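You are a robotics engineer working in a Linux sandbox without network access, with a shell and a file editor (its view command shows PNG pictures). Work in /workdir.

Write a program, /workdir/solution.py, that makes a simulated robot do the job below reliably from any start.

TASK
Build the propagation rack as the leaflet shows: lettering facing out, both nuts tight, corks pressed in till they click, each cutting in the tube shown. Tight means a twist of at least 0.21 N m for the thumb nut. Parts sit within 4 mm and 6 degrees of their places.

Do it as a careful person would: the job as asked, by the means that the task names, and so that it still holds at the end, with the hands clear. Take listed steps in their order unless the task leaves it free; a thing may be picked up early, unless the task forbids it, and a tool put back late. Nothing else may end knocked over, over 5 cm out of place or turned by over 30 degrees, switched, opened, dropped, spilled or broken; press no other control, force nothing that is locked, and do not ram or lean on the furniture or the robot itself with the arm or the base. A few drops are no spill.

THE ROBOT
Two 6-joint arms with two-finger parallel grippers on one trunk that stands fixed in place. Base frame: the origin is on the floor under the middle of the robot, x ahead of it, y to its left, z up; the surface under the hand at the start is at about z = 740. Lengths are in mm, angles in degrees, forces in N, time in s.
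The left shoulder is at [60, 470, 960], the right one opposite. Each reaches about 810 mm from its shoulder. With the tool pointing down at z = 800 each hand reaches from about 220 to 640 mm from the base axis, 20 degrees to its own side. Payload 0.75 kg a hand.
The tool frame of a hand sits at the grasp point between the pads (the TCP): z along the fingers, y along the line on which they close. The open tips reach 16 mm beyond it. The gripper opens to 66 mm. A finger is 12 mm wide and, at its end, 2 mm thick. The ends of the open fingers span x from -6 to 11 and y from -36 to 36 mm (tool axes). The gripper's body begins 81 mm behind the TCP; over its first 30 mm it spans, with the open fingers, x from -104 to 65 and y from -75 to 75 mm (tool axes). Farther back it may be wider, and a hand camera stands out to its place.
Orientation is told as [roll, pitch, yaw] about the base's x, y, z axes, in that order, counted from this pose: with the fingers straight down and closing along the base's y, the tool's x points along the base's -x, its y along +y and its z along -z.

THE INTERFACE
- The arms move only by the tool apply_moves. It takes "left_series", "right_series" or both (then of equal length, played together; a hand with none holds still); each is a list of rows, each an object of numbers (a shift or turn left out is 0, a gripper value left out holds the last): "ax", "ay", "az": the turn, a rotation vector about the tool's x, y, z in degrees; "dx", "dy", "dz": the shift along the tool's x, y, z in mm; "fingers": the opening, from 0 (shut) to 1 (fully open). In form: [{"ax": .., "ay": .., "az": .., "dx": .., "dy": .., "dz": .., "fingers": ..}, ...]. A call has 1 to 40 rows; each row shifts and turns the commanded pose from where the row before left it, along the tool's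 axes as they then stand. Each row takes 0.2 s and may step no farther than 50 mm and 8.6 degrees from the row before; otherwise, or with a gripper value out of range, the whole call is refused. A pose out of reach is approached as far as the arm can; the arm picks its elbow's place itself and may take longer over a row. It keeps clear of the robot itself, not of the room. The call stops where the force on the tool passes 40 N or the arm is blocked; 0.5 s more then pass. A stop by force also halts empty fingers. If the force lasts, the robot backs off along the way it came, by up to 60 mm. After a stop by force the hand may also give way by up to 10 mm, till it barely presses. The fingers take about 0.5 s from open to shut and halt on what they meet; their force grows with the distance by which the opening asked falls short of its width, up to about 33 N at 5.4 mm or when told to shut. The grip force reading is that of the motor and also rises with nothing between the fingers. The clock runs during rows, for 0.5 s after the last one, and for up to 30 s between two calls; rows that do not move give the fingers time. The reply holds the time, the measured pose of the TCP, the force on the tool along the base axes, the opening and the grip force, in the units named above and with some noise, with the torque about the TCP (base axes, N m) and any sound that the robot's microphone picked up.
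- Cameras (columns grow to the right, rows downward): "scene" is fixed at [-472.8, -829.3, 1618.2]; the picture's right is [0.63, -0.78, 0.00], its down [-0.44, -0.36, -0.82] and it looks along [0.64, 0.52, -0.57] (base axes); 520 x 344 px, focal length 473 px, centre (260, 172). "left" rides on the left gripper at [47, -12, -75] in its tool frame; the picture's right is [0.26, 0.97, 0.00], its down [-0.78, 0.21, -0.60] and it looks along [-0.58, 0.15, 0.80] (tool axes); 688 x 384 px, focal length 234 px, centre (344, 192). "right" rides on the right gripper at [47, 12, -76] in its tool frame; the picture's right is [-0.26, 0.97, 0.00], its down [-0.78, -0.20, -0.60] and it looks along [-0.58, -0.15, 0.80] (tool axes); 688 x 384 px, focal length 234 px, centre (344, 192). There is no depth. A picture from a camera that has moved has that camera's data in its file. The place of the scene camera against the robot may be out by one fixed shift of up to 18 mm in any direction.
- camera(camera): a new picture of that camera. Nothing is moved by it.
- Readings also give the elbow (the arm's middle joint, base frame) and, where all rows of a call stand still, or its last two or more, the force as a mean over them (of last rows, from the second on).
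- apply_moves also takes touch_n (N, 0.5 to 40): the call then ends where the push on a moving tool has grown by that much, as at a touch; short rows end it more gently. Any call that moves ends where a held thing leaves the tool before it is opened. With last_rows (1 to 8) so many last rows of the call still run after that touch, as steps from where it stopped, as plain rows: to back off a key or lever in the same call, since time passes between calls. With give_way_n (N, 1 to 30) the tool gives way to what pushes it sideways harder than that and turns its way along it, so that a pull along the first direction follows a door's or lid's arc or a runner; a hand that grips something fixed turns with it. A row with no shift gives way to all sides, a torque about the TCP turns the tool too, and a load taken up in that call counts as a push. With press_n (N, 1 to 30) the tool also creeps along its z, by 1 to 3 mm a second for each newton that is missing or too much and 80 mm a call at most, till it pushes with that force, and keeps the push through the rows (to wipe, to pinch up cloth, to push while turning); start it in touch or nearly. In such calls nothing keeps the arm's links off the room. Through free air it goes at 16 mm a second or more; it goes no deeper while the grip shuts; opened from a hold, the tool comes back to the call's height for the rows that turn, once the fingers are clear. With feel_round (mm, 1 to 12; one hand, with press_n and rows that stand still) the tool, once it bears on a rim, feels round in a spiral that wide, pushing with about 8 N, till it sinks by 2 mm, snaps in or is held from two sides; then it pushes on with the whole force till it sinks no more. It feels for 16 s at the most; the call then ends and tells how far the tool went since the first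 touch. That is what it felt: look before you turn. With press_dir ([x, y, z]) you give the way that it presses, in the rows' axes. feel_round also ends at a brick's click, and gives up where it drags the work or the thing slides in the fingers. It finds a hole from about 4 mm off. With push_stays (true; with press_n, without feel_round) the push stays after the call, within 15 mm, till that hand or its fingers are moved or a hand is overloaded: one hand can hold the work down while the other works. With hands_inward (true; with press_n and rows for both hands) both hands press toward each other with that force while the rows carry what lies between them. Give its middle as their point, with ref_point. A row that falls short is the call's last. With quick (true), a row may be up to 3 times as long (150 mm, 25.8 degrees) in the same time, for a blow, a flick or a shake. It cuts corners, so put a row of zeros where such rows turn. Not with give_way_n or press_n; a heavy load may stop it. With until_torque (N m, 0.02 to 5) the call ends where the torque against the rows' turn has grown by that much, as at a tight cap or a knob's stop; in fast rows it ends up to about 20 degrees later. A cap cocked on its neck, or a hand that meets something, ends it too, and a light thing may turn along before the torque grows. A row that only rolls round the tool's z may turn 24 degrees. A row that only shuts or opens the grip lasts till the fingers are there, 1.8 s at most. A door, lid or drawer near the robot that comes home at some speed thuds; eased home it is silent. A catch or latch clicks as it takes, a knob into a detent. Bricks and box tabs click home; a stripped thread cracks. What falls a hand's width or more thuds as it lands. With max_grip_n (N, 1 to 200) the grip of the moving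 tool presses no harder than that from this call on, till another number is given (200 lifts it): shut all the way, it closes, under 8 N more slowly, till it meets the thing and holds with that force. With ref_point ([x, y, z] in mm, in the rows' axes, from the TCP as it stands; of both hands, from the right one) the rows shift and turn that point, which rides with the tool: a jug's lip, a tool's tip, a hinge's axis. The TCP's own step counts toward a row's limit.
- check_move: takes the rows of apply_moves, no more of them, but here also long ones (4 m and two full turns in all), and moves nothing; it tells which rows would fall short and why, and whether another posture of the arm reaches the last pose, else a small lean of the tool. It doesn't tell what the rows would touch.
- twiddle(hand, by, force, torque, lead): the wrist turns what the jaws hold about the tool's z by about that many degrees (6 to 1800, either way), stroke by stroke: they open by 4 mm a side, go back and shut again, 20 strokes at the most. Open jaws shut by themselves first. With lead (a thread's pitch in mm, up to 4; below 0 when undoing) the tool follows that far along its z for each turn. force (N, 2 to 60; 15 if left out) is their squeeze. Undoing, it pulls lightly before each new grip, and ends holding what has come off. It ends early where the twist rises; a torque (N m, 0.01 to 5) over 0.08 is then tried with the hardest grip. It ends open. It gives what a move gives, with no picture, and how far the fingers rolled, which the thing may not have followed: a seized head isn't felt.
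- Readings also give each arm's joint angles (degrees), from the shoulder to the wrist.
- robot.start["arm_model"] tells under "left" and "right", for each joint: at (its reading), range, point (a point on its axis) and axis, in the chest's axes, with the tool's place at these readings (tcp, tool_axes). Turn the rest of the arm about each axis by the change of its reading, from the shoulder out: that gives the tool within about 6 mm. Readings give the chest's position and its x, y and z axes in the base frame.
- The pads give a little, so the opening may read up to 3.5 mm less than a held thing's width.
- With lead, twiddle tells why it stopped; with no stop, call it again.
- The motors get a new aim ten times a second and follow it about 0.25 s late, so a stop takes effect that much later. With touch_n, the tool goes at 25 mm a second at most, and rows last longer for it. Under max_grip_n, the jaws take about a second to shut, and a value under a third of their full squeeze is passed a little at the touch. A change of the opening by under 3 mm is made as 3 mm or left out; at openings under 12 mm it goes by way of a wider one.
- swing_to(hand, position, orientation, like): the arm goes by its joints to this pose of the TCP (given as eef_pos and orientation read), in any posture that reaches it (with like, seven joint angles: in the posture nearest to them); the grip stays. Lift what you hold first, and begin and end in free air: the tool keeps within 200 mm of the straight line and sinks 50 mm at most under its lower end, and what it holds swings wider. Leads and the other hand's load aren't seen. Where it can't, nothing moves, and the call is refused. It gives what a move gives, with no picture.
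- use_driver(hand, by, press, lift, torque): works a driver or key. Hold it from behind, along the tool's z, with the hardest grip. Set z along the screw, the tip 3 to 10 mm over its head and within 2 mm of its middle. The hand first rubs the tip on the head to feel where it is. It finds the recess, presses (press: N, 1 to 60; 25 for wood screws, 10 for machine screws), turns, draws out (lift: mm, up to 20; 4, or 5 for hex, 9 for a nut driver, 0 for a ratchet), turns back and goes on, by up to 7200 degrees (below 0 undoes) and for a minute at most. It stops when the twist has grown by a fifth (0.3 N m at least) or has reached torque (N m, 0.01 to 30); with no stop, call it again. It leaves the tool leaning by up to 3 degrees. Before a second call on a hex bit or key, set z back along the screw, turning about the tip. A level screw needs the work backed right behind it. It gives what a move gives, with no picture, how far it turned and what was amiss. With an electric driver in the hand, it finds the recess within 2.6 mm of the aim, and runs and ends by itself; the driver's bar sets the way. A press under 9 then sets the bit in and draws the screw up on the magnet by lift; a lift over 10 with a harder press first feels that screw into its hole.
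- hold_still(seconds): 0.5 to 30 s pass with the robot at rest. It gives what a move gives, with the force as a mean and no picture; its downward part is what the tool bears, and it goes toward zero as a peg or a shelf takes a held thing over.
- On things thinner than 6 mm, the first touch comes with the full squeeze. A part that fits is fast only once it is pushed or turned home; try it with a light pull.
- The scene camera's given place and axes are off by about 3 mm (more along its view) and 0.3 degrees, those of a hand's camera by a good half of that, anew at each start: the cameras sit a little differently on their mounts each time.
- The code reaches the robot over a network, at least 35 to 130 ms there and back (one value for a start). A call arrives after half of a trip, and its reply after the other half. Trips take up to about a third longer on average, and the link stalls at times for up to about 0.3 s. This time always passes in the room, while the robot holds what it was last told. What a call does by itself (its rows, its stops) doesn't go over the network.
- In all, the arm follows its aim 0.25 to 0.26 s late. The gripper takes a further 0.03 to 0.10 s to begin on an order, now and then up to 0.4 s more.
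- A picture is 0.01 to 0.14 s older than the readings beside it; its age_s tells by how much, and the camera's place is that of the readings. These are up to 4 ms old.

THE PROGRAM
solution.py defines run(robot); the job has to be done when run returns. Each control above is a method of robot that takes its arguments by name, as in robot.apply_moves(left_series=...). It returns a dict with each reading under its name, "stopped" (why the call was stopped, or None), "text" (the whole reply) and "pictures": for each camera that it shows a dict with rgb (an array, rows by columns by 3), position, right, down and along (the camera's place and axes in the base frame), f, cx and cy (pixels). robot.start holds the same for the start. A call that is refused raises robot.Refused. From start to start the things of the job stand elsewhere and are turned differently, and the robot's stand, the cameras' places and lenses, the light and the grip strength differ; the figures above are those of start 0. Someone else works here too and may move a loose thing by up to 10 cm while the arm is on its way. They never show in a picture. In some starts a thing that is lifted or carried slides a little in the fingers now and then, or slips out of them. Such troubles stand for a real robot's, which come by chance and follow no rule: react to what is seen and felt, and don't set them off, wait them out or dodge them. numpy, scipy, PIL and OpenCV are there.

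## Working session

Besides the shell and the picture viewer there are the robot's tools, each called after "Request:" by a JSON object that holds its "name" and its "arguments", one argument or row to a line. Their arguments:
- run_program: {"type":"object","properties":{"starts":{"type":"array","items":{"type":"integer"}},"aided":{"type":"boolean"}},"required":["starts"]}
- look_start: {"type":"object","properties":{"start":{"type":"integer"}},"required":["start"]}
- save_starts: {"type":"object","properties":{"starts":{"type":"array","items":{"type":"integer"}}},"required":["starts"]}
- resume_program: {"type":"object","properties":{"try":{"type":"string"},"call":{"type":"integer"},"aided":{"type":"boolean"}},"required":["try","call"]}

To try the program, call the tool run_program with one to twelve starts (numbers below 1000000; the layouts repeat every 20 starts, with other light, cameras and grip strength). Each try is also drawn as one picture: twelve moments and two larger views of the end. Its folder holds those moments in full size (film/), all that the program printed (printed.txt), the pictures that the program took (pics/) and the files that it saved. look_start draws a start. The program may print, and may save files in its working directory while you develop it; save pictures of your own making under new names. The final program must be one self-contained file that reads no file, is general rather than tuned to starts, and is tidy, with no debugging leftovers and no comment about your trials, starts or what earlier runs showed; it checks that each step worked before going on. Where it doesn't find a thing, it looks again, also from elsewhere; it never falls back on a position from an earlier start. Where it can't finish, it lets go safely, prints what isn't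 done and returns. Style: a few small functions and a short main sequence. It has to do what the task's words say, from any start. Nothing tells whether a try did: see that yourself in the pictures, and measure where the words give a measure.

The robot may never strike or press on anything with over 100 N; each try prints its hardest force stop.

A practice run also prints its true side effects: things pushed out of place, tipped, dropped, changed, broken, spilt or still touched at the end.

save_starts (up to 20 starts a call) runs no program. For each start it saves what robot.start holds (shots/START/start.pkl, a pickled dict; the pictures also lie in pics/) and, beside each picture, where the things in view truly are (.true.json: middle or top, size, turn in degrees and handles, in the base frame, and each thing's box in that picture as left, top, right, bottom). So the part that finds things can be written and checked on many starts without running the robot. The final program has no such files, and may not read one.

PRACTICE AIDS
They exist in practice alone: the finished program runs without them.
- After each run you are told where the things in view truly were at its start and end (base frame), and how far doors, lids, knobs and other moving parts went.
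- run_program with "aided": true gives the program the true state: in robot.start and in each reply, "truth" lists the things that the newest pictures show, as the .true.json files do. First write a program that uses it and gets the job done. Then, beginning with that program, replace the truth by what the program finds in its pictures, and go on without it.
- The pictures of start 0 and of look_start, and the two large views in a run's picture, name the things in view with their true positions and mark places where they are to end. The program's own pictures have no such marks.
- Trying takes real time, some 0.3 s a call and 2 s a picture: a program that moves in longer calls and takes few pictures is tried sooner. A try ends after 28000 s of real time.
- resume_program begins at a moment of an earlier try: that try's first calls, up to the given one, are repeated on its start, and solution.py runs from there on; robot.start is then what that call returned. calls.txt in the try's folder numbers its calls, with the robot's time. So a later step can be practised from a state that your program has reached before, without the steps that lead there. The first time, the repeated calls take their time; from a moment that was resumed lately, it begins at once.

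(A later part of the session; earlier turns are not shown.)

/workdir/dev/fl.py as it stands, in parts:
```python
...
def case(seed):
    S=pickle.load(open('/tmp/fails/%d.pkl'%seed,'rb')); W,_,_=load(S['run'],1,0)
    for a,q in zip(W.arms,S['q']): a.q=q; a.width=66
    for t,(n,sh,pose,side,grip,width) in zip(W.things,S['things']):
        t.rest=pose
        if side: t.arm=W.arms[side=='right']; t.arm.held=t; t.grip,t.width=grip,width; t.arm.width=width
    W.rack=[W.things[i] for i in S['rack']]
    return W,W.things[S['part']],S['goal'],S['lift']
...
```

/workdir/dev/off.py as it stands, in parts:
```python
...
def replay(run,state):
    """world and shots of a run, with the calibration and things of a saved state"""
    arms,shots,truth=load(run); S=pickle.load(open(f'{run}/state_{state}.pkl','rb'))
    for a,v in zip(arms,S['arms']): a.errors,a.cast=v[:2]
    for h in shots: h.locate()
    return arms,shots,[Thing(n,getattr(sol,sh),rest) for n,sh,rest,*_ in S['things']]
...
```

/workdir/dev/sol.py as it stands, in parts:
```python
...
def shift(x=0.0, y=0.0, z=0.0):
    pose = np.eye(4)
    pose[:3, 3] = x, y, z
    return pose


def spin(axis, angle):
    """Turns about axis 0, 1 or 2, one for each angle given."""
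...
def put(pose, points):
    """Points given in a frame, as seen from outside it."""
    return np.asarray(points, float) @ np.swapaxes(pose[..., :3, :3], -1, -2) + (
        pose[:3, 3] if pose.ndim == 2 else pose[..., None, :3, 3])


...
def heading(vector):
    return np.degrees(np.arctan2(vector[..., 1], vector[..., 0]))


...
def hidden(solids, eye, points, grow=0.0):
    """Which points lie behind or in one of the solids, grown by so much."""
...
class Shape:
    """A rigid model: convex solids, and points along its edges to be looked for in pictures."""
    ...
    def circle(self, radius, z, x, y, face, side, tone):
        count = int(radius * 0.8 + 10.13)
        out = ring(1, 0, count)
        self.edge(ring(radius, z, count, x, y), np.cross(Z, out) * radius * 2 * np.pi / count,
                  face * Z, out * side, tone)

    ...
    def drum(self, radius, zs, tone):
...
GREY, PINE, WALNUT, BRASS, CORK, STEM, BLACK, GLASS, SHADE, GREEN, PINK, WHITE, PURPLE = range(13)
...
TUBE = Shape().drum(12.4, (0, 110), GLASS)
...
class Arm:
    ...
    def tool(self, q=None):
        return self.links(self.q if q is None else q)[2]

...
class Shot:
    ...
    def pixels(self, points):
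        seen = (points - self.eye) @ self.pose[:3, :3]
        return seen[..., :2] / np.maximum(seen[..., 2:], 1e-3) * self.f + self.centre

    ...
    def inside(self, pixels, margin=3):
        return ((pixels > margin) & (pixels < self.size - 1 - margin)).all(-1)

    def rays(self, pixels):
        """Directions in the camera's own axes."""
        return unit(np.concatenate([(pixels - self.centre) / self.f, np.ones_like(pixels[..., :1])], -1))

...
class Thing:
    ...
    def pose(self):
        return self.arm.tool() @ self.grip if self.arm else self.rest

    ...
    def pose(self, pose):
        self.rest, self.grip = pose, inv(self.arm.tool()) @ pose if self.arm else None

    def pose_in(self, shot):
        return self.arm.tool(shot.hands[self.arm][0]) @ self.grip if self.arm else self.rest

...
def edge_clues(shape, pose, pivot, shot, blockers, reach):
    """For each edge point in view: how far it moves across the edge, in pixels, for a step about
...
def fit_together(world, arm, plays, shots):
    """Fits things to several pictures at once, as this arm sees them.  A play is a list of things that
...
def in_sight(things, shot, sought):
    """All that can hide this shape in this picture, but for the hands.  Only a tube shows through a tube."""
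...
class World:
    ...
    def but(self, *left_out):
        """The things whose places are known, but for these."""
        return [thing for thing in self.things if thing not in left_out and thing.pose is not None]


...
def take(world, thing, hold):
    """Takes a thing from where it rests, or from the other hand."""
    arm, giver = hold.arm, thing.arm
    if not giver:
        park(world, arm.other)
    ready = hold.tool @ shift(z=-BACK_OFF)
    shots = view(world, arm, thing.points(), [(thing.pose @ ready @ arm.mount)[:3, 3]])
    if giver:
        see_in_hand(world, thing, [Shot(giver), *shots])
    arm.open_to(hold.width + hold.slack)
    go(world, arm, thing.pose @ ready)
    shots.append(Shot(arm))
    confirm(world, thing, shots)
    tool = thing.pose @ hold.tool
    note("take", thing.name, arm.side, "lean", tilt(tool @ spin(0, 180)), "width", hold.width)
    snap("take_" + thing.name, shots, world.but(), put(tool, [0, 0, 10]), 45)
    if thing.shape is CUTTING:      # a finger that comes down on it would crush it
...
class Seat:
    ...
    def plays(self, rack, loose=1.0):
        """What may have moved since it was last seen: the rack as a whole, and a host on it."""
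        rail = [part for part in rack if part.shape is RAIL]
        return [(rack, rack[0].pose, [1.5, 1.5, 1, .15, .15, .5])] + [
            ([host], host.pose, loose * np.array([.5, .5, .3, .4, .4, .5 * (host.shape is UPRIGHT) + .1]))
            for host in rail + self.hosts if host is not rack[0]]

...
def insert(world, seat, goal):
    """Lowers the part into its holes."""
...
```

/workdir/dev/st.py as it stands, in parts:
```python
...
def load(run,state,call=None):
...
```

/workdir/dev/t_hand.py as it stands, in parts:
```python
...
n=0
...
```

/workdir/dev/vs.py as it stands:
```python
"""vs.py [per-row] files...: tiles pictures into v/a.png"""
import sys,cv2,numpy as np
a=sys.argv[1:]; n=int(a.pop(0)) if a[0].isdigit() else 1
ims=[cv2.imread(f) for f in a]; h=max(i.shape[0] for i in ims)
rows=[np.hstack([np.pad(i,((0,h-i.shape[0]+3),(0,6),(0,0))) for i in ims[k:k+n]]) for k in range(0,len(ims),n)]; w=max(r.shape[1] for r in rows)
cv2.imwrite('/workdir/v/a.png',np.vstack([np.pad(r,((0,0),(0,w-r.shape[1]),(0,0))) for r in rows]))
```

```bash
cd /workdir; export OMP_NUM_THREADS=1 OPENBLAS_NUM_THREADS=1; cat src/30_calib.py | sed -n 1,75p; cd dev; cat > /tmp/t1.py <<'E'
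import sys; sys.path.insert(0,'/workdir/dev')
import sol, replay, cv2; from sol import *
np.set_printoptions(precision=1,suppress=True,linewidth=200)
(W,t,sh),_,_=replay.case('/workdir/cases/049_start705/0271_closer_rail.pkl')
ims=[]
for s in sh:
    print(s.arm.side,s.eye,s.pose[:3,2])
    im=s.rgb[:,:,::-1].copy()
    for x,z,c in [(186,838,(0,0,255)),(186,740,(0,255,0)),(150,740,(255,0,0))]:
        P=np.array([(x,y,z) for y in range(-600,600,10)],float)
        px=s.pixels(P)
        for p in px[s.inside(px,0)]: cv2.circle(im,tuple(int(v) for v in p),1,c,-1)
    ims.append(im)
cv2.imwrite('/workdir/v/a.png',np.vstack([np.hstack(ims[:2]),np.hstack(ims[2:4])]))
E
python3 /tmp/t1.py
```

```text
# ---------------------------------------------------------------- pictures and calibration

def ramp(value, none, full):
    return np.clip((value - none) / (full - none), 0, 1)


# How well a colour suits each material, from its redness, yellowness and lightness (all logarithms).
TONES = {
    GREY: lambda r, y, l: ramp(abs(r) + abs(y), .2, .1) * ramp(l, -.9, -.5),
    PINE: lambda r, y, l: ramp(r + y, .06, .14) * ramp(r - .45 * y, .1, .06) * ramp(r, 0, .03) * ramp(y, 1.1, .8),
    WALNUT: lambda r, y, l: ramp(r - .3 * y, .1, .16) * ramp(l, -.25, -.45) * ramp(y, .03, .12) * ramp(y, 1.3, 1),
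    BRASS: lambda r, y, l: ramp(y - 2 * r, .1, .45) * ramp(r, .05, .13),
    CORK: lambda r, y, l: ramp(r - .22 * y + .11 * l, .06, .1) * ramp(y - .6 * r, -.02, .03) * ramp(l - r, -1.4, -1.1),
    STEM: lambda r, y, l: ramp(r - .07 * y, 0, -.07) * ramp(y, .15, .35),
    BLACK: lambda r, y, l: ramp(l, -.55, -.85) * ramp(abs(r) + abs(y), .8, .5),
    GLASS: lambda r, y, l: ramp(r, .15, .05) * ramp(l, -1.4, -.9),
    SHADE: lambda r, y, l: ramp(l, -.25, -.5) * ramp(abs(r) + abs(y), .3, .15),
    GREEN: lambda r, y, l: ramp(r - .3 * y, -.02, -.08) * ramp(y, .8, .6) * ramp(y, 0, .06) * ramp(l, -.3, -.6),
    PINK: lambda r, y, l: ramp(r, .08, .16) * ramp(y - .5 * r, .04, -.02) * ramp(y, -.2, -.1) * ramp(l, -.75, -.45),
    WHITE: lambda r, y, l: ramp(abs(r) + abs(y), .25, .12) * ramp(l, -.7, -.4),
    PURPLE: lambda r, y, l: (ramp(r - .5 * y, .05, .14) * ramp(r, 0, .06) * ramp(y, .3, .15)
                             * ramp(l + 2 * y, -.3, -.55))}


class Shot:
    """A picture from a hand's camera, with the state of both arms when it was taken."""

    def __init__(self, arm):
        arm.order("hold_still", seconds=0.5)
        picture = arm.robot.camera(camera=arm.side)["pictures"][arm.side]
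        self.arm, self.rgb = arm, np.asarray(picture["rgb"], np.uint8)
        self.f, self.centre = picture["f"], np.array([picture["cx"], picture["cy"]]) - 0.5
        self.size, self.maps = np.array(self.rgb.shape[1::-1]), {}
        self.q, self.hands = arm.q, {hand: (hand.q, hand.width) for hand in (arm, arm.other)}
        self.locate()
        grid = np.stack(np.meshgrid(np.arange(4, self.size[0], 8), np.arange(4, self.size[1], 8)), -1) - 0.5
        far = put(self.pose, 600 * self.rays(grid.reshape(-1, 2)))
        self.covered = hidden(self.blockers, self.eye, far, 1.0).reshape(grid.shape[:2]).astype(np.float32)
        free = self.free()[::4, ::4]
        self.white = np.percentile(self.rgb[::4, ::4][free | ~free.any()].mean(1), 85)

    @property
    def eye(self):
        return self.pose[:3, 3]

    def level(self, tone, colours):
        red, green, blue = np.moveaxis(np.log(colours / self.arm.cast + np.float32(8)), -1, 0)
        return TONES[tone](red - green, green - blue, (red + green + blue) / 3 - float(np.log(self.white + 8)))

    def layers(self, tone):
        """Two maps in bytes: where this tone is seen, and where anything is."""
        if tone not in self.maps:
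            level = self.level(tone, cv2.blur(self.rgb, (2, 2)))
            self.maps = {tone: np.uint8(255 * self.free()[..., None] * np.dstack([level, np.ones_like(level)]))}
        return self.maps[tone]

    def locate(self):
        self.pose = self.arm.camera(self.q)
        self.blockers = [solid for arm, (q, width) in self.hands.items()
                         for solid in placed(hand_solids(width), arm.tool(q))]

    def pixels(self, points):
        seen = (points - self.eye) @ self.pose[:3, :3]
        return seen[..., :2] / np.maximum(seen[..., 2:], 1e-3) * self.f + self.centre

    def colours(self, points):
        columns, rows = self.pixels(points).round().astype(int).clip(0, self.size - 1).T
        return self.rgb[rows, columns]

    def inside(self, pixels, margin=3):
        return ((pixels > margin) & (pixels < self.size - 1 - margin)).all(-1)

    def rays(self, pixels):
        """Directions in the camera's own axes."""
        return unit(np.concatenate([(pixels - self.centre) / self.f, np.ones_like(pixels[..., :1])], -1))
right [ 252.5 -157.4  926.1] [ 0.2  0.6 -0.8]
right [ 406.8 -126.9  856. ] [-0.9  0.3 -0.3]
right [305.5  -5.9 901.7] [-0.6 -0.4 -0.7]
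right [ 266.4 -248.5  861.2] [ 0.2  0.9 -0.4]
```

View /workdir/v/a.png

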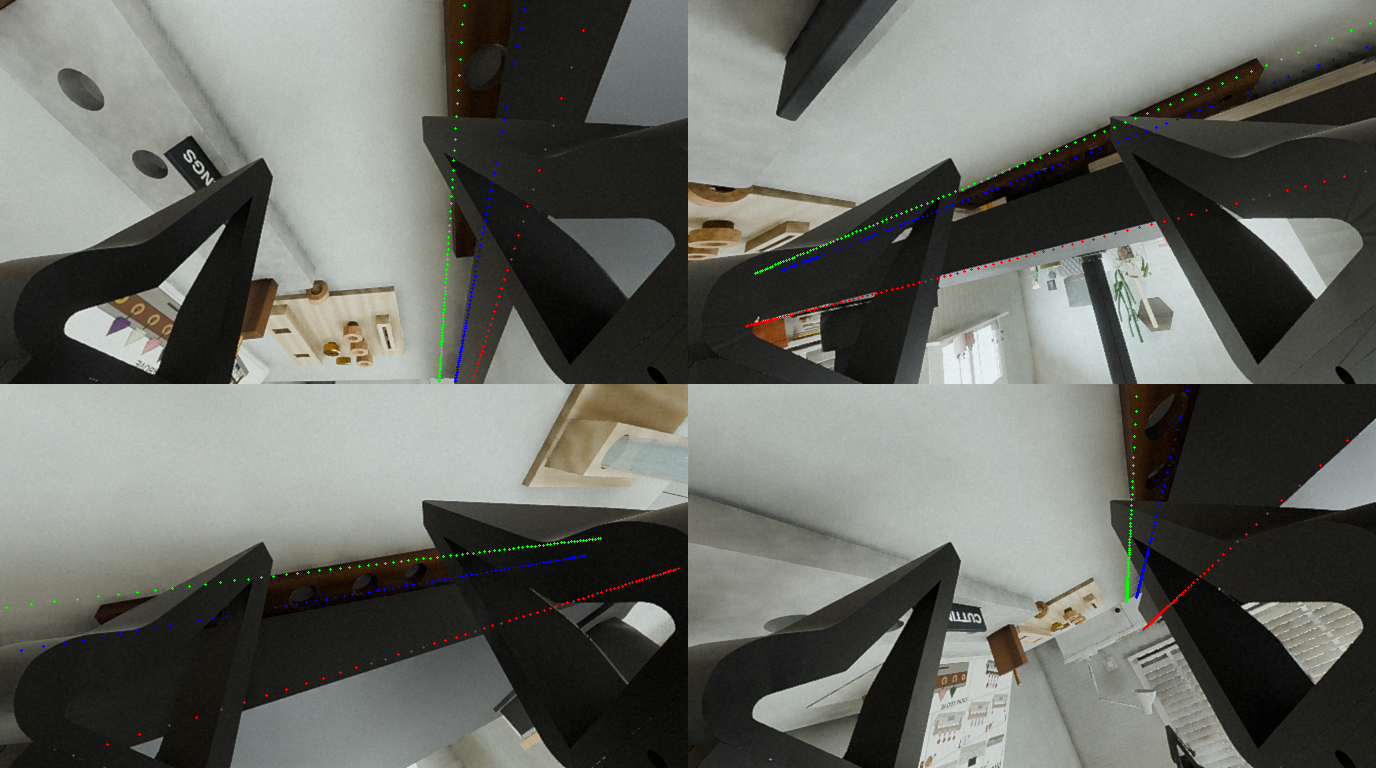

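```bash
cd /workdir; export OMP_NUM_THREADS=1 OPENBLAS_NUM_THREADS=1; cd dev; cat > /tmp/t1.py <<'E'
import sys; sys.path.insert(0,'/workdir/dev')
import sol, replay, cv2; from sol import *
np.set_printoptions(precision=1,suppress=True,linewidth=200)
(W,t,sh),_,_=replay.case('/workdir/cases/049_start705/0271_closer_rail.pkl')
# picks: (shot, pixel) on lower edge / upper edge
def ray(i,p): s=sh[i]; return s.eye, s.pose[:3,:3]@s.rays(np.array(p,float))
def tri(picks):
    A=[];b=[]
    for i,p in picks:
        e,d=ray(i,p); n=np.array([d[2],-d[0]]); n/=norm(n); A.append(n); b.append(n@e[[0,2]])
    x=np.linalg.lstsq(np.array(A),np.array(b),rcond=None)[0]; return x,np.array(A)@x-b
print('upper',tri([(0,(612,50)),(0,(590,110)),(1,(1100-688,237)),(1,(1000-688,263)),(2,(450,655-384)),(2,(300,705-384))]))
print('lower',tri([(0,(505,50)),(0,(496,110)),(1,(1100-688,172)),(1,(1000-688,205)),(2,(420,580-384)),(2,(300,606-384))]))
ims=[]
for s in sh:
    im=cv2.resize(np.uint8(255*(s.rgb[:,:,::-1]/255.)**.5),None,fx=1,fy=1)
    for x,z,c in [(180,832,(0,0,255)),(180,782,(0,255,0)),(150,740,(255,0,0))]:
        P=np.array([(x,y,z) for y in range(-600,600,10)],float)
        px=s.pixels(P)
        for p in px[s.inside(px,0)]: cv2.circle(im,tuple(int(v) for v in p),1,c,-1)
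    ims.append(im)
cv2.imwrite('/workdir/v/a.png',np.vstack([np.hstack(ims[:2]),np.hstack(ims[2:4])]))
E
python3 /tmp/t1.py; cd ..; python3 - <<'E'
import json,glob,pickle
for s in range(20):
    fs=glob.glob('/workdir/shots/%d/*.true.json'%s)+glob.glob('/workdir/shots/%d/pics/*.true.json'%s)
    r=None
    for f in fs:
        j=json.load(open(f)); 
        for t in (j if isinstance(j,list) else j.get('things',[])):
            if 'rail' in t.get('name',''): r=t
    print(s,r and {k:r[k] for k in r if k!='box'},pickle.load(open('/workdir/shots/%d/start.pkl'%s,'rb'))['chest position'])
E
```

```text
upper (array([174.3, 839. ]), array([ 1.8,  1.5,  2.5,  1.6, -3.8, -3. ]))
lower (array([177.5, 773.1]), array([-2.5, -2.8, -2.6, -0.6,  6.5,  1.4]))
0 {'name': 'rack rail', 'centre': [258.0, -56.0, 746.0], 'size': [330.0, 44.0, 12.0], 'yaw': -96.0, 'tilt': 0, 'foot_top_z': [740.0, 752.0]} [0.1, -0.1, 960.1]
1 {'name': 'rack rail', 'centre': [320.0, -103.0, 746.0], 'size': [330.0, 44.0, 12.0], 'yaw': -91.0, 'tilt': 0, 'foot_top_z': [740.0, 752.0]} [-0.0, -0.0, 960.0]
2 {'name': 'rack rail', 'centre': [355.0, 28.0, 746.0], 'size': [330.0, 44.0, 12.0], 'yaw': -85.0, 'tilt': 0, 'foot_top_z': [740.0, 752.0]} [-0.0, -0.1, 960.1]
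3 {'name': 'rack rail', 'centre': [320.0, -35.0, 746.0], 'size': [330.0, 44.0, 12.0], 'yaw': -94.0, 'tilt': 0, 'foot_top_z': [740.0, 752.0]} [0.1, 0.0, 960.0]
4 {'name': 'rack rail', 'centre': [361.0, 38.0, 746.0], 'size': [330.0, 44.0, 12.0], 'yaw': -93.0, 'tilt': 0, 'foot_top_z': [740.0, 752.0]} [0.1, 0.0, 960.1]
5 {'name': 'rack rail', 'centre': [259.0, -100.0, 746.0], 'size': [330.0, 44.0, 12.0], 'yaw': -86.0, 'tilt': 0, 'foot_top_z': [740.0, 752.0]} [0.1, 0.1, 959.8]
6 {'name': 'rack rail', 'centre': [321.0, -46.0, 746.0], 'size': [330.0, 44.0, 12.0], 'yaw': -90.0, 'tilt': 0, 'foot_top_z': [740.0, 752.0]} [0.1, 0.1, 959.9]
7 {'name': 'rack rail', 'centre': [271.0, -88.0, 746.0], 'size': [330.0, 44.0, 12.0], 'yaw': -85.0, 'tilt': 0, 'foot_top_z': [740.0, 752.0]} [-0.0, 0.1, 960.1]
8 {'name': 'rack rail', 'centre': [260.0, -56.0, 746.0], 'size': [330.0, 44.0, 12.0], 'yaw': -87.0, 'tilt': 0, 'foot_top_z': [740.0, 752.0]} [-0.0, -0.1, 959.8]
9 {'name': 'rack rail', 'centre': [351.0, 4.0, 746.0], 'size': [330.0, 44.0, 12.0], 'yaw': 90.0, 'tilt': 0, 'foot_top_z': [740.0, 752.0]} [0.1, 0.2, 959.9]
10 {'name': 'rack rail', 'centre': [289.0, -75.0, 746.0], 'size': [330.0, 44.0, 12.0], 'yaw': 78.0, 'tilt': 0, 'foot_top_z': [740.0, 752.0]} [-0.0, -0.2, 959.9]
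11 {'name': 'rack rail', 'centre': [369.0, -79.0, 746.0], 'size': [330.0, 44.0, 12.0], 'yaw': -94.0, 'tilt': 0, 'foot_top_z': [740.0, 752.0]} [-0.1, 0.2, 959.8]
12 {'name': 'rack rail', 'centre': [301.0, -13.0, 746.0], 'size': [330.0, 44.0, 12.0], 'yaw': -88.0, 'tilt': 0, 'foot_top_z': [740.0, 752.0]} [-0.0, -0.0, 960.0]
13 {'name': 'rack rail', 'centre': [256.0, -104.0, 746.0], 'size': [330.0, 44.0, 12.0], 'yaw': -90.0, 'tilt': 0, 'foot_top_z': [740.0, 752.0]} [-0.0, 0.0, 960.1]
14 {'name': 'rack rail', 'centre': [353.0, 22.0, 746.0], 'size': [330.0, 44.0, 12.0], 'yaw': -101.0, 'tilt': 0, 'foot_top_z': [740.0, 752.0]} [-0.2, -0.2, 960.0]
15 {'name': 'rack rail', 'centre': [382.0, -49.0, 746.0], 'size': [330.0, 44.0, 12.0], 'yaw': -83.0, 'tilt': 0, 'foot_top_z': [740.0, 752.0]} [-0.0, -0.0, 960.0]
16 {'name': 'rack rail', 'centre': [309.0, -129.0, 746.0], 'size': [330.0, 44.0, 12.0], 'yaw': -91.0, 'tilt': 0, 'foot_top_z': [740.0, 752.0]} [-0.1, -0.1, 960.0]
17 {'name': 'rack rail', 'centre': [401.0, 49.0, 746.0], 'size': [330.0, 44.0, 12.0], 'yaw': -95.0, 'tilt': 0, 'foot_top_z': [740.0, 752.0]} [0.1, 0.1, 959.9]
18 {'name': 'rack rail', 'centre': [319.0, -29.0, 746.0], 'size': [330.0, 44.0, 12.0], 'yaw': -92.0, 'tilt': 0, 'foot_top_z': [740.0, 752.0]} [-0.1, 0.2, 960.0]
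19 {'name': 'rack rail', 'centre': [304.0, -193.0, 746.0], 'size': [330.0, 44.0, 12.0], 'yaw': -91.0, 'tilt': 0, 'foot_top_z': [740.0, 752.0]} [0.0, -0.2, 959.9]
```

View /workdir/v/a.png

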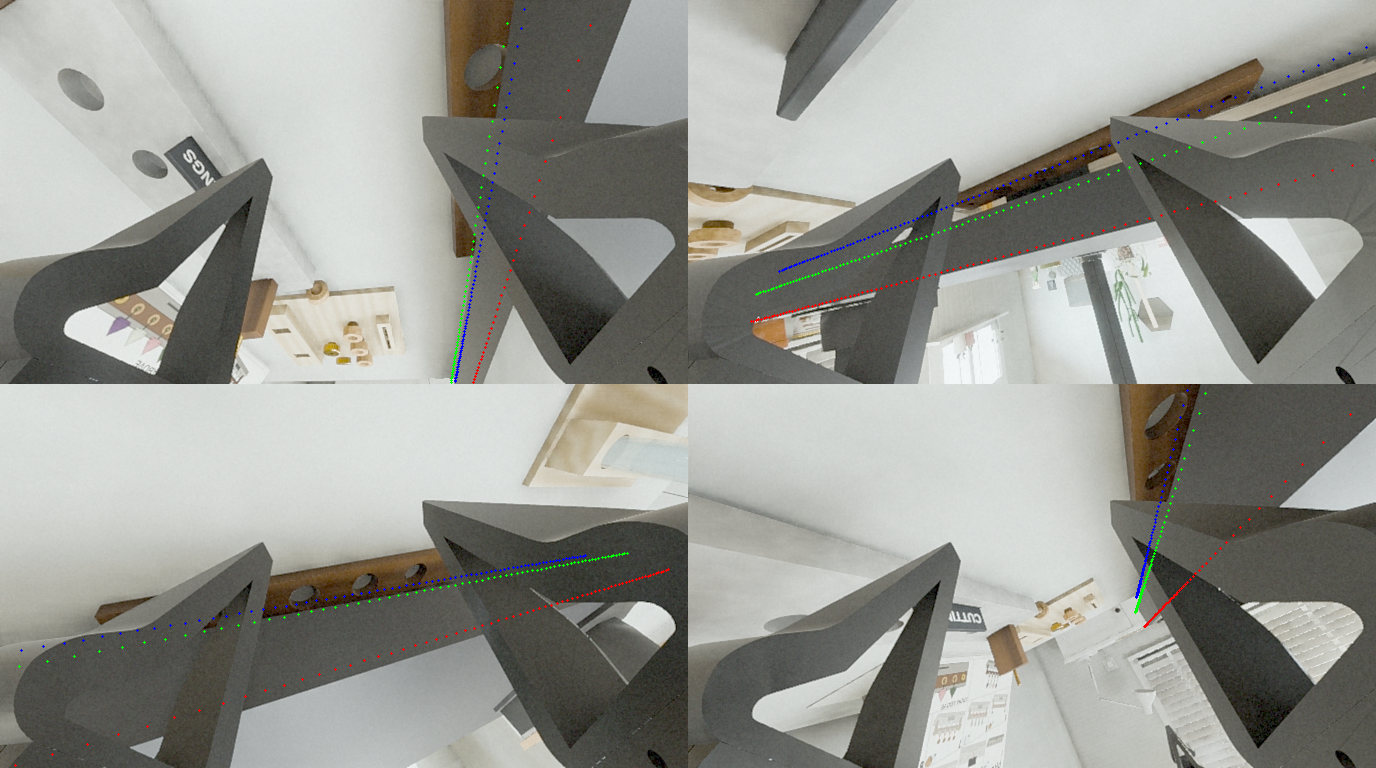

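```bash
cd /workdir; S=runs/049_start715/snap; python3 dev/vs.py 2 $S/033_up_tube.png $S/035_stuck_tube.png $S/036_up_tube.png $S/038_stuck_tube.png $S/042_closer_tube.png $S/041_stuck_tube.png; awk '/STEP tube/{n++} n>=3' runs/049_start715/out.txt | cut -c1-150 | head -150
```

```text
STEP tube state 9 call 1019 t 1815
  plan tube 2.02 inf
  together 
     tube [-0.08  0.54 -0.54 -0.02  0.01  0.  ] [0.32]
take tube right lean 29.9 width 25.0
    settled 50.41 [-0.96 -0.48  0.   -0.15 -0.12  0.09]
    stop 32 [1.5  0.83 1.14] 0.06
    stop 20 [-0.56  0.52  0.13] 0.05
    stop 10 [0.23 0.04 0.88] 0.24
    stop 4 [ 0.24 -0.66 -0.54] 0.16
    stop 0 [ 0.4   0.99 -0.42] -0.22
  shut [ 0.43  0.98  1.01 -0.15  0.06 -0.29] 23.4
  together 
     base [-0.79 -0.11 -0.23  0.02  0.08 -0.01]
     rail [ 0.12 -0.45 -0.44 -0.21  0.02 -0.03]
     tube [ 0.91  0.25  0.57 -0.24  0.92  0.15]
     shot [-0.54  0.27 -0.52  0.   -0.11  0.09]
     shot [-0.46 -0.12 -0.17 -0.02  0.17 -0.09] [0.32 0.36 0.13]
  slid? [ 1.02  0.98 -0.1  -0.28 -0.58  0.17] 0.39
    settled 100.92 [ 0.49 -1.48 -0.3   0.12  0.3   0.05]
    stop 106.0 [-1.02 -1.44 -5.09] -0.04
    stop 100.0 [ 0.72 -0.38  0.91] 0.11
    stop 95.0 [ 1.14 -0.43  2.29] 0.23
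    stop 92.0 [0.16 0.02 0.85] 0.06
    stop 89.5 [-1.24 -1.41  0.13] -0.3
    stop 85.63 [0.5  0.05 0.34] -0.11
    stop 81.97 [ 1.05 -0.05  0.37] 0.03
    stop 78.34 [ 0.18 -0.72 -0.22] 0.14
    stop 74.12 [ 1.22 -0.02  0.79] 0.25
  worked 74.91 0
  together 
     base [ 0.32 -0.17  0.03  0.04  0.09  0.06]
     rail [-0.11 -0.17 -0.17 -0.05  0.02 -0.  ]
     tube [-0.93 -0.35 -1.98 -0.22 -0.21  0.12]
     shot [-0.17 -0.19 -0.45  0.02  0.14 -0.01] [0.26 0.4  0.28]
  slid? [-0.12 -0.41  0.27  0.16  0.18 -0.1 ] 0.5
  entered [ 1.18  0.51 76.69  0.57 -0.26  0.14] 0.28
    stop 62.5 [ 0.31 -0.06  1.46] -0.05
    stop 50.5 [ 0.72 -0.47  1.02] 0.13
    stop 34.0 [-0.72  0.35 -0.24] -0.43
    stop 28.0 [-0.93  0.26 -0.37] -0.09
    stop 23.0 [-0.92  0.24 -1.17] -0.16
    stop 20.0 [-0.69  0.3   0.42] -0.15
    stop 17.5 [-0.77  0.56 -0.06] -0.2
    stop 13.44 [ 1.52  0.33 -0.08] 0.08
    stop 9.36 [2.25 1.64 4.01] 0.12
    stop 8.86 [2.58 1.87 4.42] 0.13
    stop 8.36 [2.56 1.76 5.01] 0.23
    stop 7.86 [1.81 1.11 5.52] 0.06
    stop 7.36 [0.86 0.52 5.9 ] -0.6
    stop 6.86 [ 0.31 -0.22  6.35] -0.93
    stop 6.36 [ 0.15 -0.89  7.28] 0.15
    stop 5.86 [ 0.38 -0.56  7.8 ] 0.16
    stop 5.36 [0.81 0.69 8.08] -1.06
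    stop 4.86 [0.81 0.69 8.68] -1.06
    stop 4.36 [1.15 0.74 8.75] 3.66
    stop 3.86 [1.01 0.76 9.19] 2.27
    stop 3.36 [0.51 0.2  9.92] 3.49
    stop 2.86 [-0.5   1.02 10.42] 6.7
  worked 13.28 14
TROUBLE tube the tube does not go down 
AGAIN tube
  plan tube 0.3 inf
  together 
     base [ 0.34  0.52 -0.02 -0.   -0.02  0.  ]
     rail [ 0.03  0.09 -0.02  0.12 -0.11  0.03]
     tube [-1.32 -0.25 -0.58  0.98  0.7  -0.59]
     shot [-0.02 -0.51 -0.87 -0.03 -0.1   0.07]
     shot [-0.42 -0.09 -0.01  0.04  0.08 -0.04] [0.17 0.39 0.19]
  slid? [ 1.98  0.14  0.46  0.23 -1.42 -0.14] 0.43
    settled 99.74 [-0.34  0.32  0.19  0.09  0.3  -0.05]
    stop 106.0 [-1.81 -2.25 -7.14] -0.08
    stop 100.0 [ 0.4  -0.45 -0.02] 0.06
    stop 95.0 [ 1.14 -0.24  1.98] 0.3
    stop 92.0 [0.36 0.63 2.59] -0.02
    stop 89.5 [-0.    0.23  0.55] -0.0
    stop 86.05 [0.89 0.47 0.97] -0.02
    stop 83.03 [ 0.06 -0.24  0.41] -0.12
    stop 79.44 [1.58 0.65 0.89] -0.02
    stop 76.33 [0.61 0.11 0.75] 0.12
    stop 73.09 [-0.49  0.32 -0.23] -0.11
  worked 72.85 0
  together 
     base [-0.   -0.8   0.16  0.01  0.02 -0.01]
     rail [ 0.13 -0.08  0.05 -0.05 -0.01  0.01]
     tube [-0.62  0.51 -1.02  0.23  0.55 -0.15]
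     shot [-0.34  0.28 -0.48  0.01  0.08 -0.02] [0.18 0.47 0.25]
  slid? [ 0.17  0.58 -1.42  0.25 -0.99 -0.16] 0.52
  entered [-0.47 -0.53 73.31 -0.42  0.28  0.22] 0.25
    stop 60.27 [-0.63  0.15  1.68] -0.01
    stop 48.27 [0.23 0.54 0.33] -0.1
    stop 34.0 [ 0.85 -0.05  1.03] 0.07
    stop 28.0 [-0.56  0.5   1.4 ] -0.33
    stop 23.0 [-0.55  0.4  -0.02] -0.21
    stop 20.0 [-0.5   0.06 -1.13] -0.23
    stop 17.5 [0.05 0.48 1.33] -0.11
    stop 14.83 [1.98 1.91 4.14] 0.09
    stop 14.33 [2.75 2.46 4.65] 0.16
    stop 13.83 [2.02 1.19 4.99] 0.08
    stop 13.33 [1.41 1.08 5.48] -0.03
    stop 12.83 [0.71 0.46 5.61] 1.65
    stop 12.33 [0.59 0.25 6.11] 1.54
    stop 11.83 [0.58 0.15 6.77] 2.27
    stop 11.33 [-0.25  0.56  6.91] 4.84
    stop 10.83 [-0.42  0.98  7.7 ] 6.48
    stop 10.33 [-0.93  1.22  8.2 ] 5.73
    stop 9.83 [-1.43  1.57  8.56] 2.14
    stop 9.33 [-1.12  1.47  9.07] 1.45
    stop 8.83 [-0.31  0.29  9.33] 0.51
    stop 8.33 [-1.12 -0.41 10.09] -0.61
  worked 18.42 14
TROUBLE tube the tube does not go down 
AGAIN tube
  plan tube 0.43 inf
  together 
     base [ 0.1   0.11 -0.26  0.06 -0.03 -0.11]
     rail [-0.06  0.46 -0.07  0.02  0.11  0.02]
     tube [-1.61  0.3  -0.49 -0.05  0.16  0.02]
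     shot [ 0.16 -0.02 -0.63 -0.05 -0.05  0.13]
     shot [ 0.09 -0.06  0.09  0.03  0.08 -0.06] [0.27 0.33 0.07]
  slid? [ 1.2  -0.71 -3.01  0.   -2.27  0.02] 0.36
  slid? [  1.38  -0.51   5.17   0.11 -12.98  -0.12] 0.25
  slid? [-2.9  -0.04 -1.26  1.31  7.85 -0.34] 0.22
  slid? [ 2.54 -0.44  2.77  0.06  0.03 -0.11] 0.12
  slid? [-4.62  0.16  3.68  1.36 -0.5   0.09] 0.22
  slid? [ 4.07 -1.01  1.97 -0.03 -7.69  0.55] 0.2
  slid? [ -1.14   0.28   0.43   0.21 -12.46   0.09] 0.19
  slid? [ 8.32 -0.44 -0.45  0.24 -2.49 -0.1 ] 0.36
  slid? [ 6.65 -0.63 -7.38  0.16 -0.79  0.04] 0.35
  slid? [-4.19 -0.01  0.43  0.4  -3.27 -0.25] 0.33
  slid? [ 8.08 -0.59 -5.27  0.12 -2.1   0.03] 0.32
  slid? [-4.94 -0.32  8.66  0.27 -5.22 -0.26] 0.35
  slid? [ 1.8  -0.79  0.47  0.    9.18  0.29] 0.3
  together 
     base [0.06 0.11 0.07 0.02 0.01 0.03]
     rail [-0.05  0.11  0.03  0.06 -0.06  0.01]
     tube [ 0.31 -0.02 -0.27  0.07 -0.7  -0.04]
     shot [ 0.14 -0.23 -0.1  -0.05 -0.05  0.  ]
     shot [-0.17 -0.06  0.01 -0.    0.03 -0.01]
     shot [-0.74 -0.64  0.17  0.07  0.    0.17]
     shot [ 0.05  0.25 -0.15  0.05  0.05 -0.04] [0.22 0.35 0.12]
  slid? [ 1.65 -0.47  0.38  0.08 -1.09 -0.04] 0.35
    settled 110.27 [ 1.21  1.23 -0.75 -0.12  0.43 -0.17]
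    stop 106.0 [-0.33 -0.02 -0.94] -0.07
    stop 100.0 [0.46 0.39 1.09] -0.09
    stop 95.0 [ 0.11 -0.48  0.45] -0.06
    stop 92.0 [-0.3   0.24 -0.21] 0.09
    stop 89.5 [-0.31  0.52  1.03] 0.08
    stop 86.53 [-0.2   0.34  0.68] 0.1
    stop 83.21 [-0.44  0.42  0.09] 0.16
```

View /workdir/v/a.png

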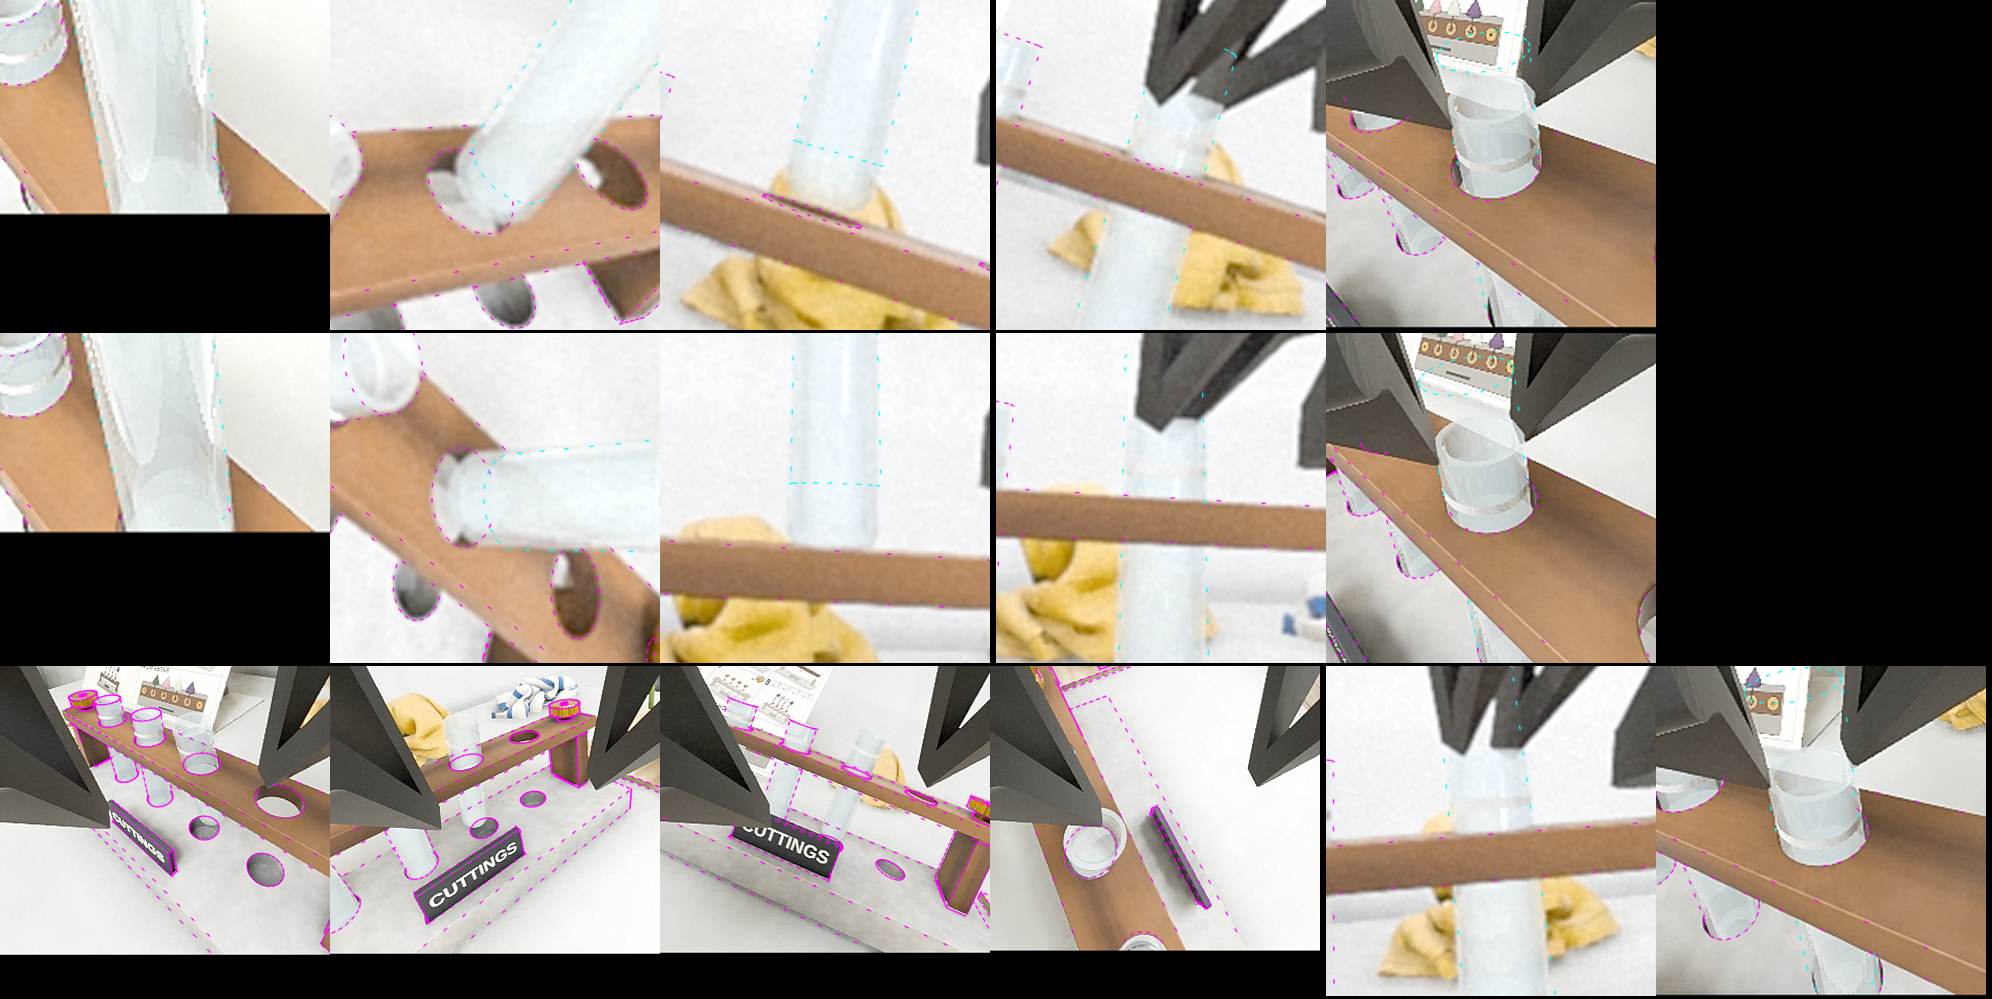

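```bash
cd /workdir; export OMP_NUM_THREADS=1 OPENBLAS_NUM_THREADS=1; grep -l "TROUBLE tube" runs/0[34]*/out.txt | while read f; do echo $f $(grep "TROUBLE tube" $f | cut -c13- | tr '\n' ';'); done; ls cases; ls cases/*/*tube* | wc -l; du -sh cases runs; df -h /workdir | tail -1; cat > /tmp/t2.py <<'E'
import sys; sys.path.insert(0,'/workdir/dev')
import sol, replay, cv2, glob; from sol import *
ims=[]
def crop(s,p,r=45):
    c=s.pixels(p[None])[0]; k=r*s.f/norm(p-s.eye); M=np.array([[165/k,0,165-c[0]*165/k],[0,165/k,165-c[1]*165/k]])
    return cv2.warpAffine(s.rgb[:,:,::-1],M,(330,330),flags=cv2.INTER_CUBIC)
for f in sorted(glob.glob('/workdir/cases/049_start715/*see_on_rack_install_tube*')):
    (W,seat,arm,sh),_,_=replay.case(f)
    ims+= [crop(s,put(seat.part.pose,[0,0,95])) for s in sh]
(W,t,sh),_,_=replay.case('/workdir/cases/049_start715/1221_closer_tube.pkl')
ims+=[crop(s,np.array([519,-65,821+40.])) for s in sh]
cv2.imwrite('/workdir/v/a.png',np.vstack([np.hstack(ims[:4]),np.hstack(ims[4:8])]))
E
python3 /tmp/t2.py
```

```text
runs/034_start102/out.txt the right arm finds no clear way; the right arm finds no clear way; the right arm finds no clear way; the right arm finds no clear way; the right arm finds no clear way; the right arm finds no clear way; the right arm finds no clear way; the right arm finds no clear way; the right arm finds no clear way; the right arm finds no clear way; the right arm finds no clear way; the right arm finds no clear way;
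runs/034_start109/out.txt the base is not where it was; the base is not where it was; the base is not where it was;
runs/036_start202/out.txt the base is not where it was; the base is not where it was;
runs/036_start211/out.txt the right arm finds no clear way; the right arm finds no clear way; the right arm finds no clear way;
runs/036_start217/out.txt the base is not where it was;
runs/040_start300/out.txt the tube does not go in;
runs/040_start306/out.txt the tube does not go in; the tube does not go in; the tube does not go in;
runs/040_start312/out.txt the tube does not go in;
runs/041_start404/out.txt the tube does not go in;
runs/044_start502/out.txt the left arm finds no clear way ; the left arm finds no clear way ; the left arm finds no clear way ; the left arm finds no clear way ; the left arm finds no clear way ; the left arm finds no clear way ; the left arm finds no clear way ; the left arm finds no clear way ; the left arm finds no clear way ; the left arm finds no clear way ; the left arm finds no clear way ; the left arm finds no clear way ;
runs/044_start508/out.txt the tube does not go in ; the tube does not go in ;
runs/044_start509/out.txt the tube does not go in ;
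runs/049_start715/out.txt the tube does not go down ; the tube does not go down ; the tube does not go down ; the right arm was stopped: stopped in row 5 (right hand): the held thing left the tool; the commanded pose is now the measured one ;
036_start201
036_start202
036_start204
036_start205
036_start208
036_start211
036_start213
036_start214
036_start215
036_start216
036_start217
036_start219
045_start600
045_start601
045_start602
045_start603
045_start606
045_start610
045_start611
045_start613
045_start614
045_start617
045_start618
045_start619
049_start705
049_start715
336
118M	cases
9.8G	runs
/dev/vda        252G   12G   70G  15% /
```

View /workdir/v/a.png

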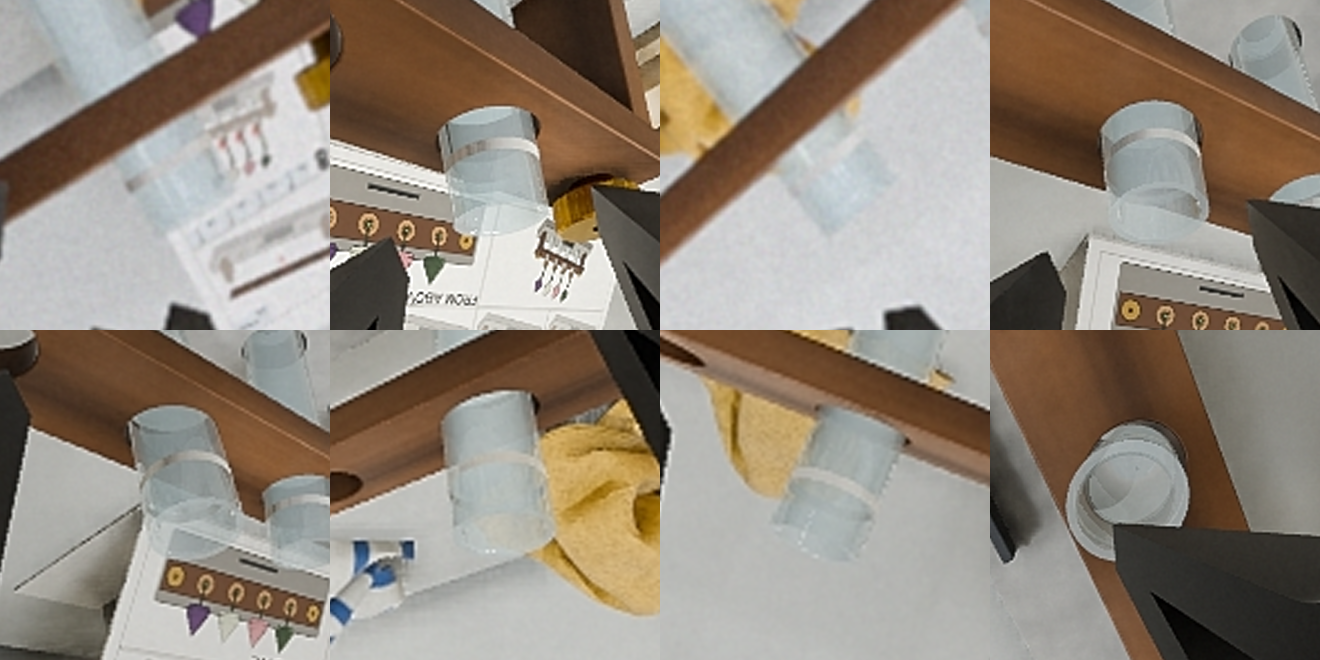

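```bash
cd /workdir; export OMP_NUM_THREADS=1 OPENBLAS_NUM_THREADS=1; cat > /tmp/t3.py <<'E'
import sys; sys.path.insert(0,'/workdir/dev')
import sol, replay, cv2, glob,os; from sol import *
np.set_printoptions(precision=2,suppress=True,linewidth=250)
zs=np.arange(88,101,.5); print(zs)
for d in sorted(glob.glob('/workdir/cases/04*')):
    R=[]
    for f in sorted(glob.glob(d+'/*see_on_rack_install_tube*')):
        try: (W,seat,arm,sh),_,_=replay.case(f)
        except Exception as e: continue
        t=seat.part; row=[]
        for z in zs:
            S=Shape().drum(1,(0,1),GLASS); S.edges=S.edges[:0]; S.tones=S.tones[:0]; S.rods=[]; S.circle(12.4,z,0,0,0,1,GLASS)
            s=sh[-1]; c=edge_clues(S,t.pose,shift(),s,in_sight(W.but(t),s,TUBE),3)
            row.append(0 if c is None else (c[2]*(abs(c[1])<.6)).max(1)@c[3]/c[3].sum())
        R.append(row)
    if R: print(os.path.basename(d),len(R),(np.mean(R,0)*100).round().astype(int))
E
python3 /tmp/t3.py
```

```text
[ 88.   88.5  89.   89.5  90.   90.5  91.   91.5  92.   92.5  93.   93.5  94.   94.5  95.   95.5  96.   96.5  97.   97.5  98.   98.5  99.   99.5 100.  100.5]
045_start600 4 [23 26 22 20 16 15 25 23 23 24 28 28 25 16 24 18 18 22 29 30 27 27 19 11  9 12]
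045_start601 4 [28 36 19 16 12  9 12  9  5 13 10 18 19 27 42 60 48 30 27 29 28 47 51 39 19 18]
045_start602 4 [ 2  2  5  3  8  8  7 12 11  5  5  8 42 55 21 11 12 10 26 47 32 12  8  9 10 10]
045_start603 4 [ 8 12  8  7  8  8  9 11  8 20 30 26 30 25 14 21 40 49 34 18 17 14 19 19 14  7]
045_start606 4 [13 10 13  9  4  3  3  6 11 12 34 36 27 21 32 41 44 43 22 15 14 17 17 19  6  9]
045_start610 4 [13 17 24 17 22 17 30 23 21 11 12 20 27 42 34 21 23 19 28 31 15 14 11  9 11  7]
045_start611 4 [24 12  3  7  5  8  6  9 12 14 13 15 16 23 26 38 45 43 38 27 19 22 32 34 29 14]
045_start613 4 [16 17 20 25 33 35 41 44 40 35 43 49 36 33 28 19 24 24 20 11  9  9 11  9 17 10]
045_start614 4 [ 4  4  5  6  8  7  8 10  6  8 14 21 21 23 16 14 20 43 31 29 20 13 13 12 11 13]
045_start617 4 [12 12  6  6 11 10 11 14 13 14 14 17 39 37 26 20 23 21 33 27 28 15 10 11 14 10]
045_start618 4 [ 9  6  8  5  3  6  4  1  5  9 17 22 26 22 39 35 31 29 30 20 22 28 14 11 10 11]
045_start619 4 [43 28 24 20 22 17 19 22 22 25 27 33 39 27 26 21 17 17 29 33 32 34 28 26 20 22]
049_start715 2 [ 5 11 14 14 14  6  8  5  2  2  7 22 33 25 28 18 14 27 30 17  8 12 12  9  9  9]
```

```bash
cd /workdir; export OMP_NUM_THREADS=1 OPENBLAS_NUM_THREADS=1; cat > /tmp/t4.py <<'E'
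import sys; sys.path.insert(0,'/workdir/dev')
import sol, replay, cv2, glob,os,pickle; from sol import *
np.set_printoptions(precision=2,suppress=True,linewidth=250)
zs=np.arange(70,121,.5); out=[]
def prof(W,t,sh):
    res=[]
    for s in sh:
        P=t.pose_in(s); h=heading(put(inv(P),s.eye))
        pts=np.array([put(P@spin(2,h+a),np.c_[np.full(len(zs),12.4),0*zs,zs]) for a in range(-48,49,8)])
        px=s.pixels(pts).astype(np.float32); col=cv2.remap(s.rgb,px,None,cv2.INTER_LINEAR).astype(float)
        ok=s.inside(px)&~hidden(s.blockers+in_sight(W.but(t),s,TUBE),s.eye,pts.reshape(-1,3),.5).reshape(pts.shape[:2])
        res.append((col/s.arm.cast/s.white,ok,norm(P[:3,3]+95*P[:3,2]-s.eye),s.arm is t.arm))
    return res
for f in sorted(glob.glob('/workdir/cases/04*/*_tube.pkl')):
    a,_,_=replay.case(f); b=os.path.basename(f)
    if 'see_on_rack' in b: W,seat,arm,sh=a[:4]; t=seat.part; fit_together(W,arm,seat.plays(W.rack)+[([t],t.pose,[.5,.5,.7,.5,.5,.5])],sh)
    elif 'see_in_hand' in b:
        W,t,sh=a[:3]; fit_together(W,t.arm,[*(a[3] if len(a)>3 else []),([t],t.arm.tool()@shift(2,0,8),[1.5,1,1.5,.7,2,.7])],sh)
    else: continue
    out.append((f[15:],prof(W,t,sh)))
pickle.dump(out,open('/tmp/band.pkl','wb')); print(len(out))
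E
time python3 /tmp/t4.py; cat > /tmp/t5.py <<'E'
import pickle,numpy as np,cv2
D=pickle.load(open('/tmp/band.pkl','rb')); rows=[]
for n,res in D:
    if n.startswith('049') or hash(n[:12])%1==0 and np.random.RandomState(len(rows)+sum(map(ord,n))).rand()<.25:
        ims=[np.pad(np.uint8(np.clip(c*200,0,255)*(ok[...,None]*.7+.3))[:,:,::-1],((0,2),(0,3),(0,0))) for c,ok,d,own in res[:3]]
        ims+= [0*ims[0]]*(3-len(ims)); r=cv2.resize(np.hstack(ims),None,fx=2,fy=2,interpolation=0)
        r=np.pad(r,((0,0),(0,250),(0,0))); cv2.putText(r,n[9:12]+n[12:18]+n[-18:-9],(630,20),0,.5,(255,255,255)); rows.append(r)
rows=rows[-48:]; cv2.imwrite('/workdir/v/a.png',np.hstack([np.vstack(rows[:24]),np.vstack(rows[24:48])]))
E
python3 /tmp/t5.py
```

```text
159
real	0m52.080s
user	0m49.442s
sys	0m2.254s
```

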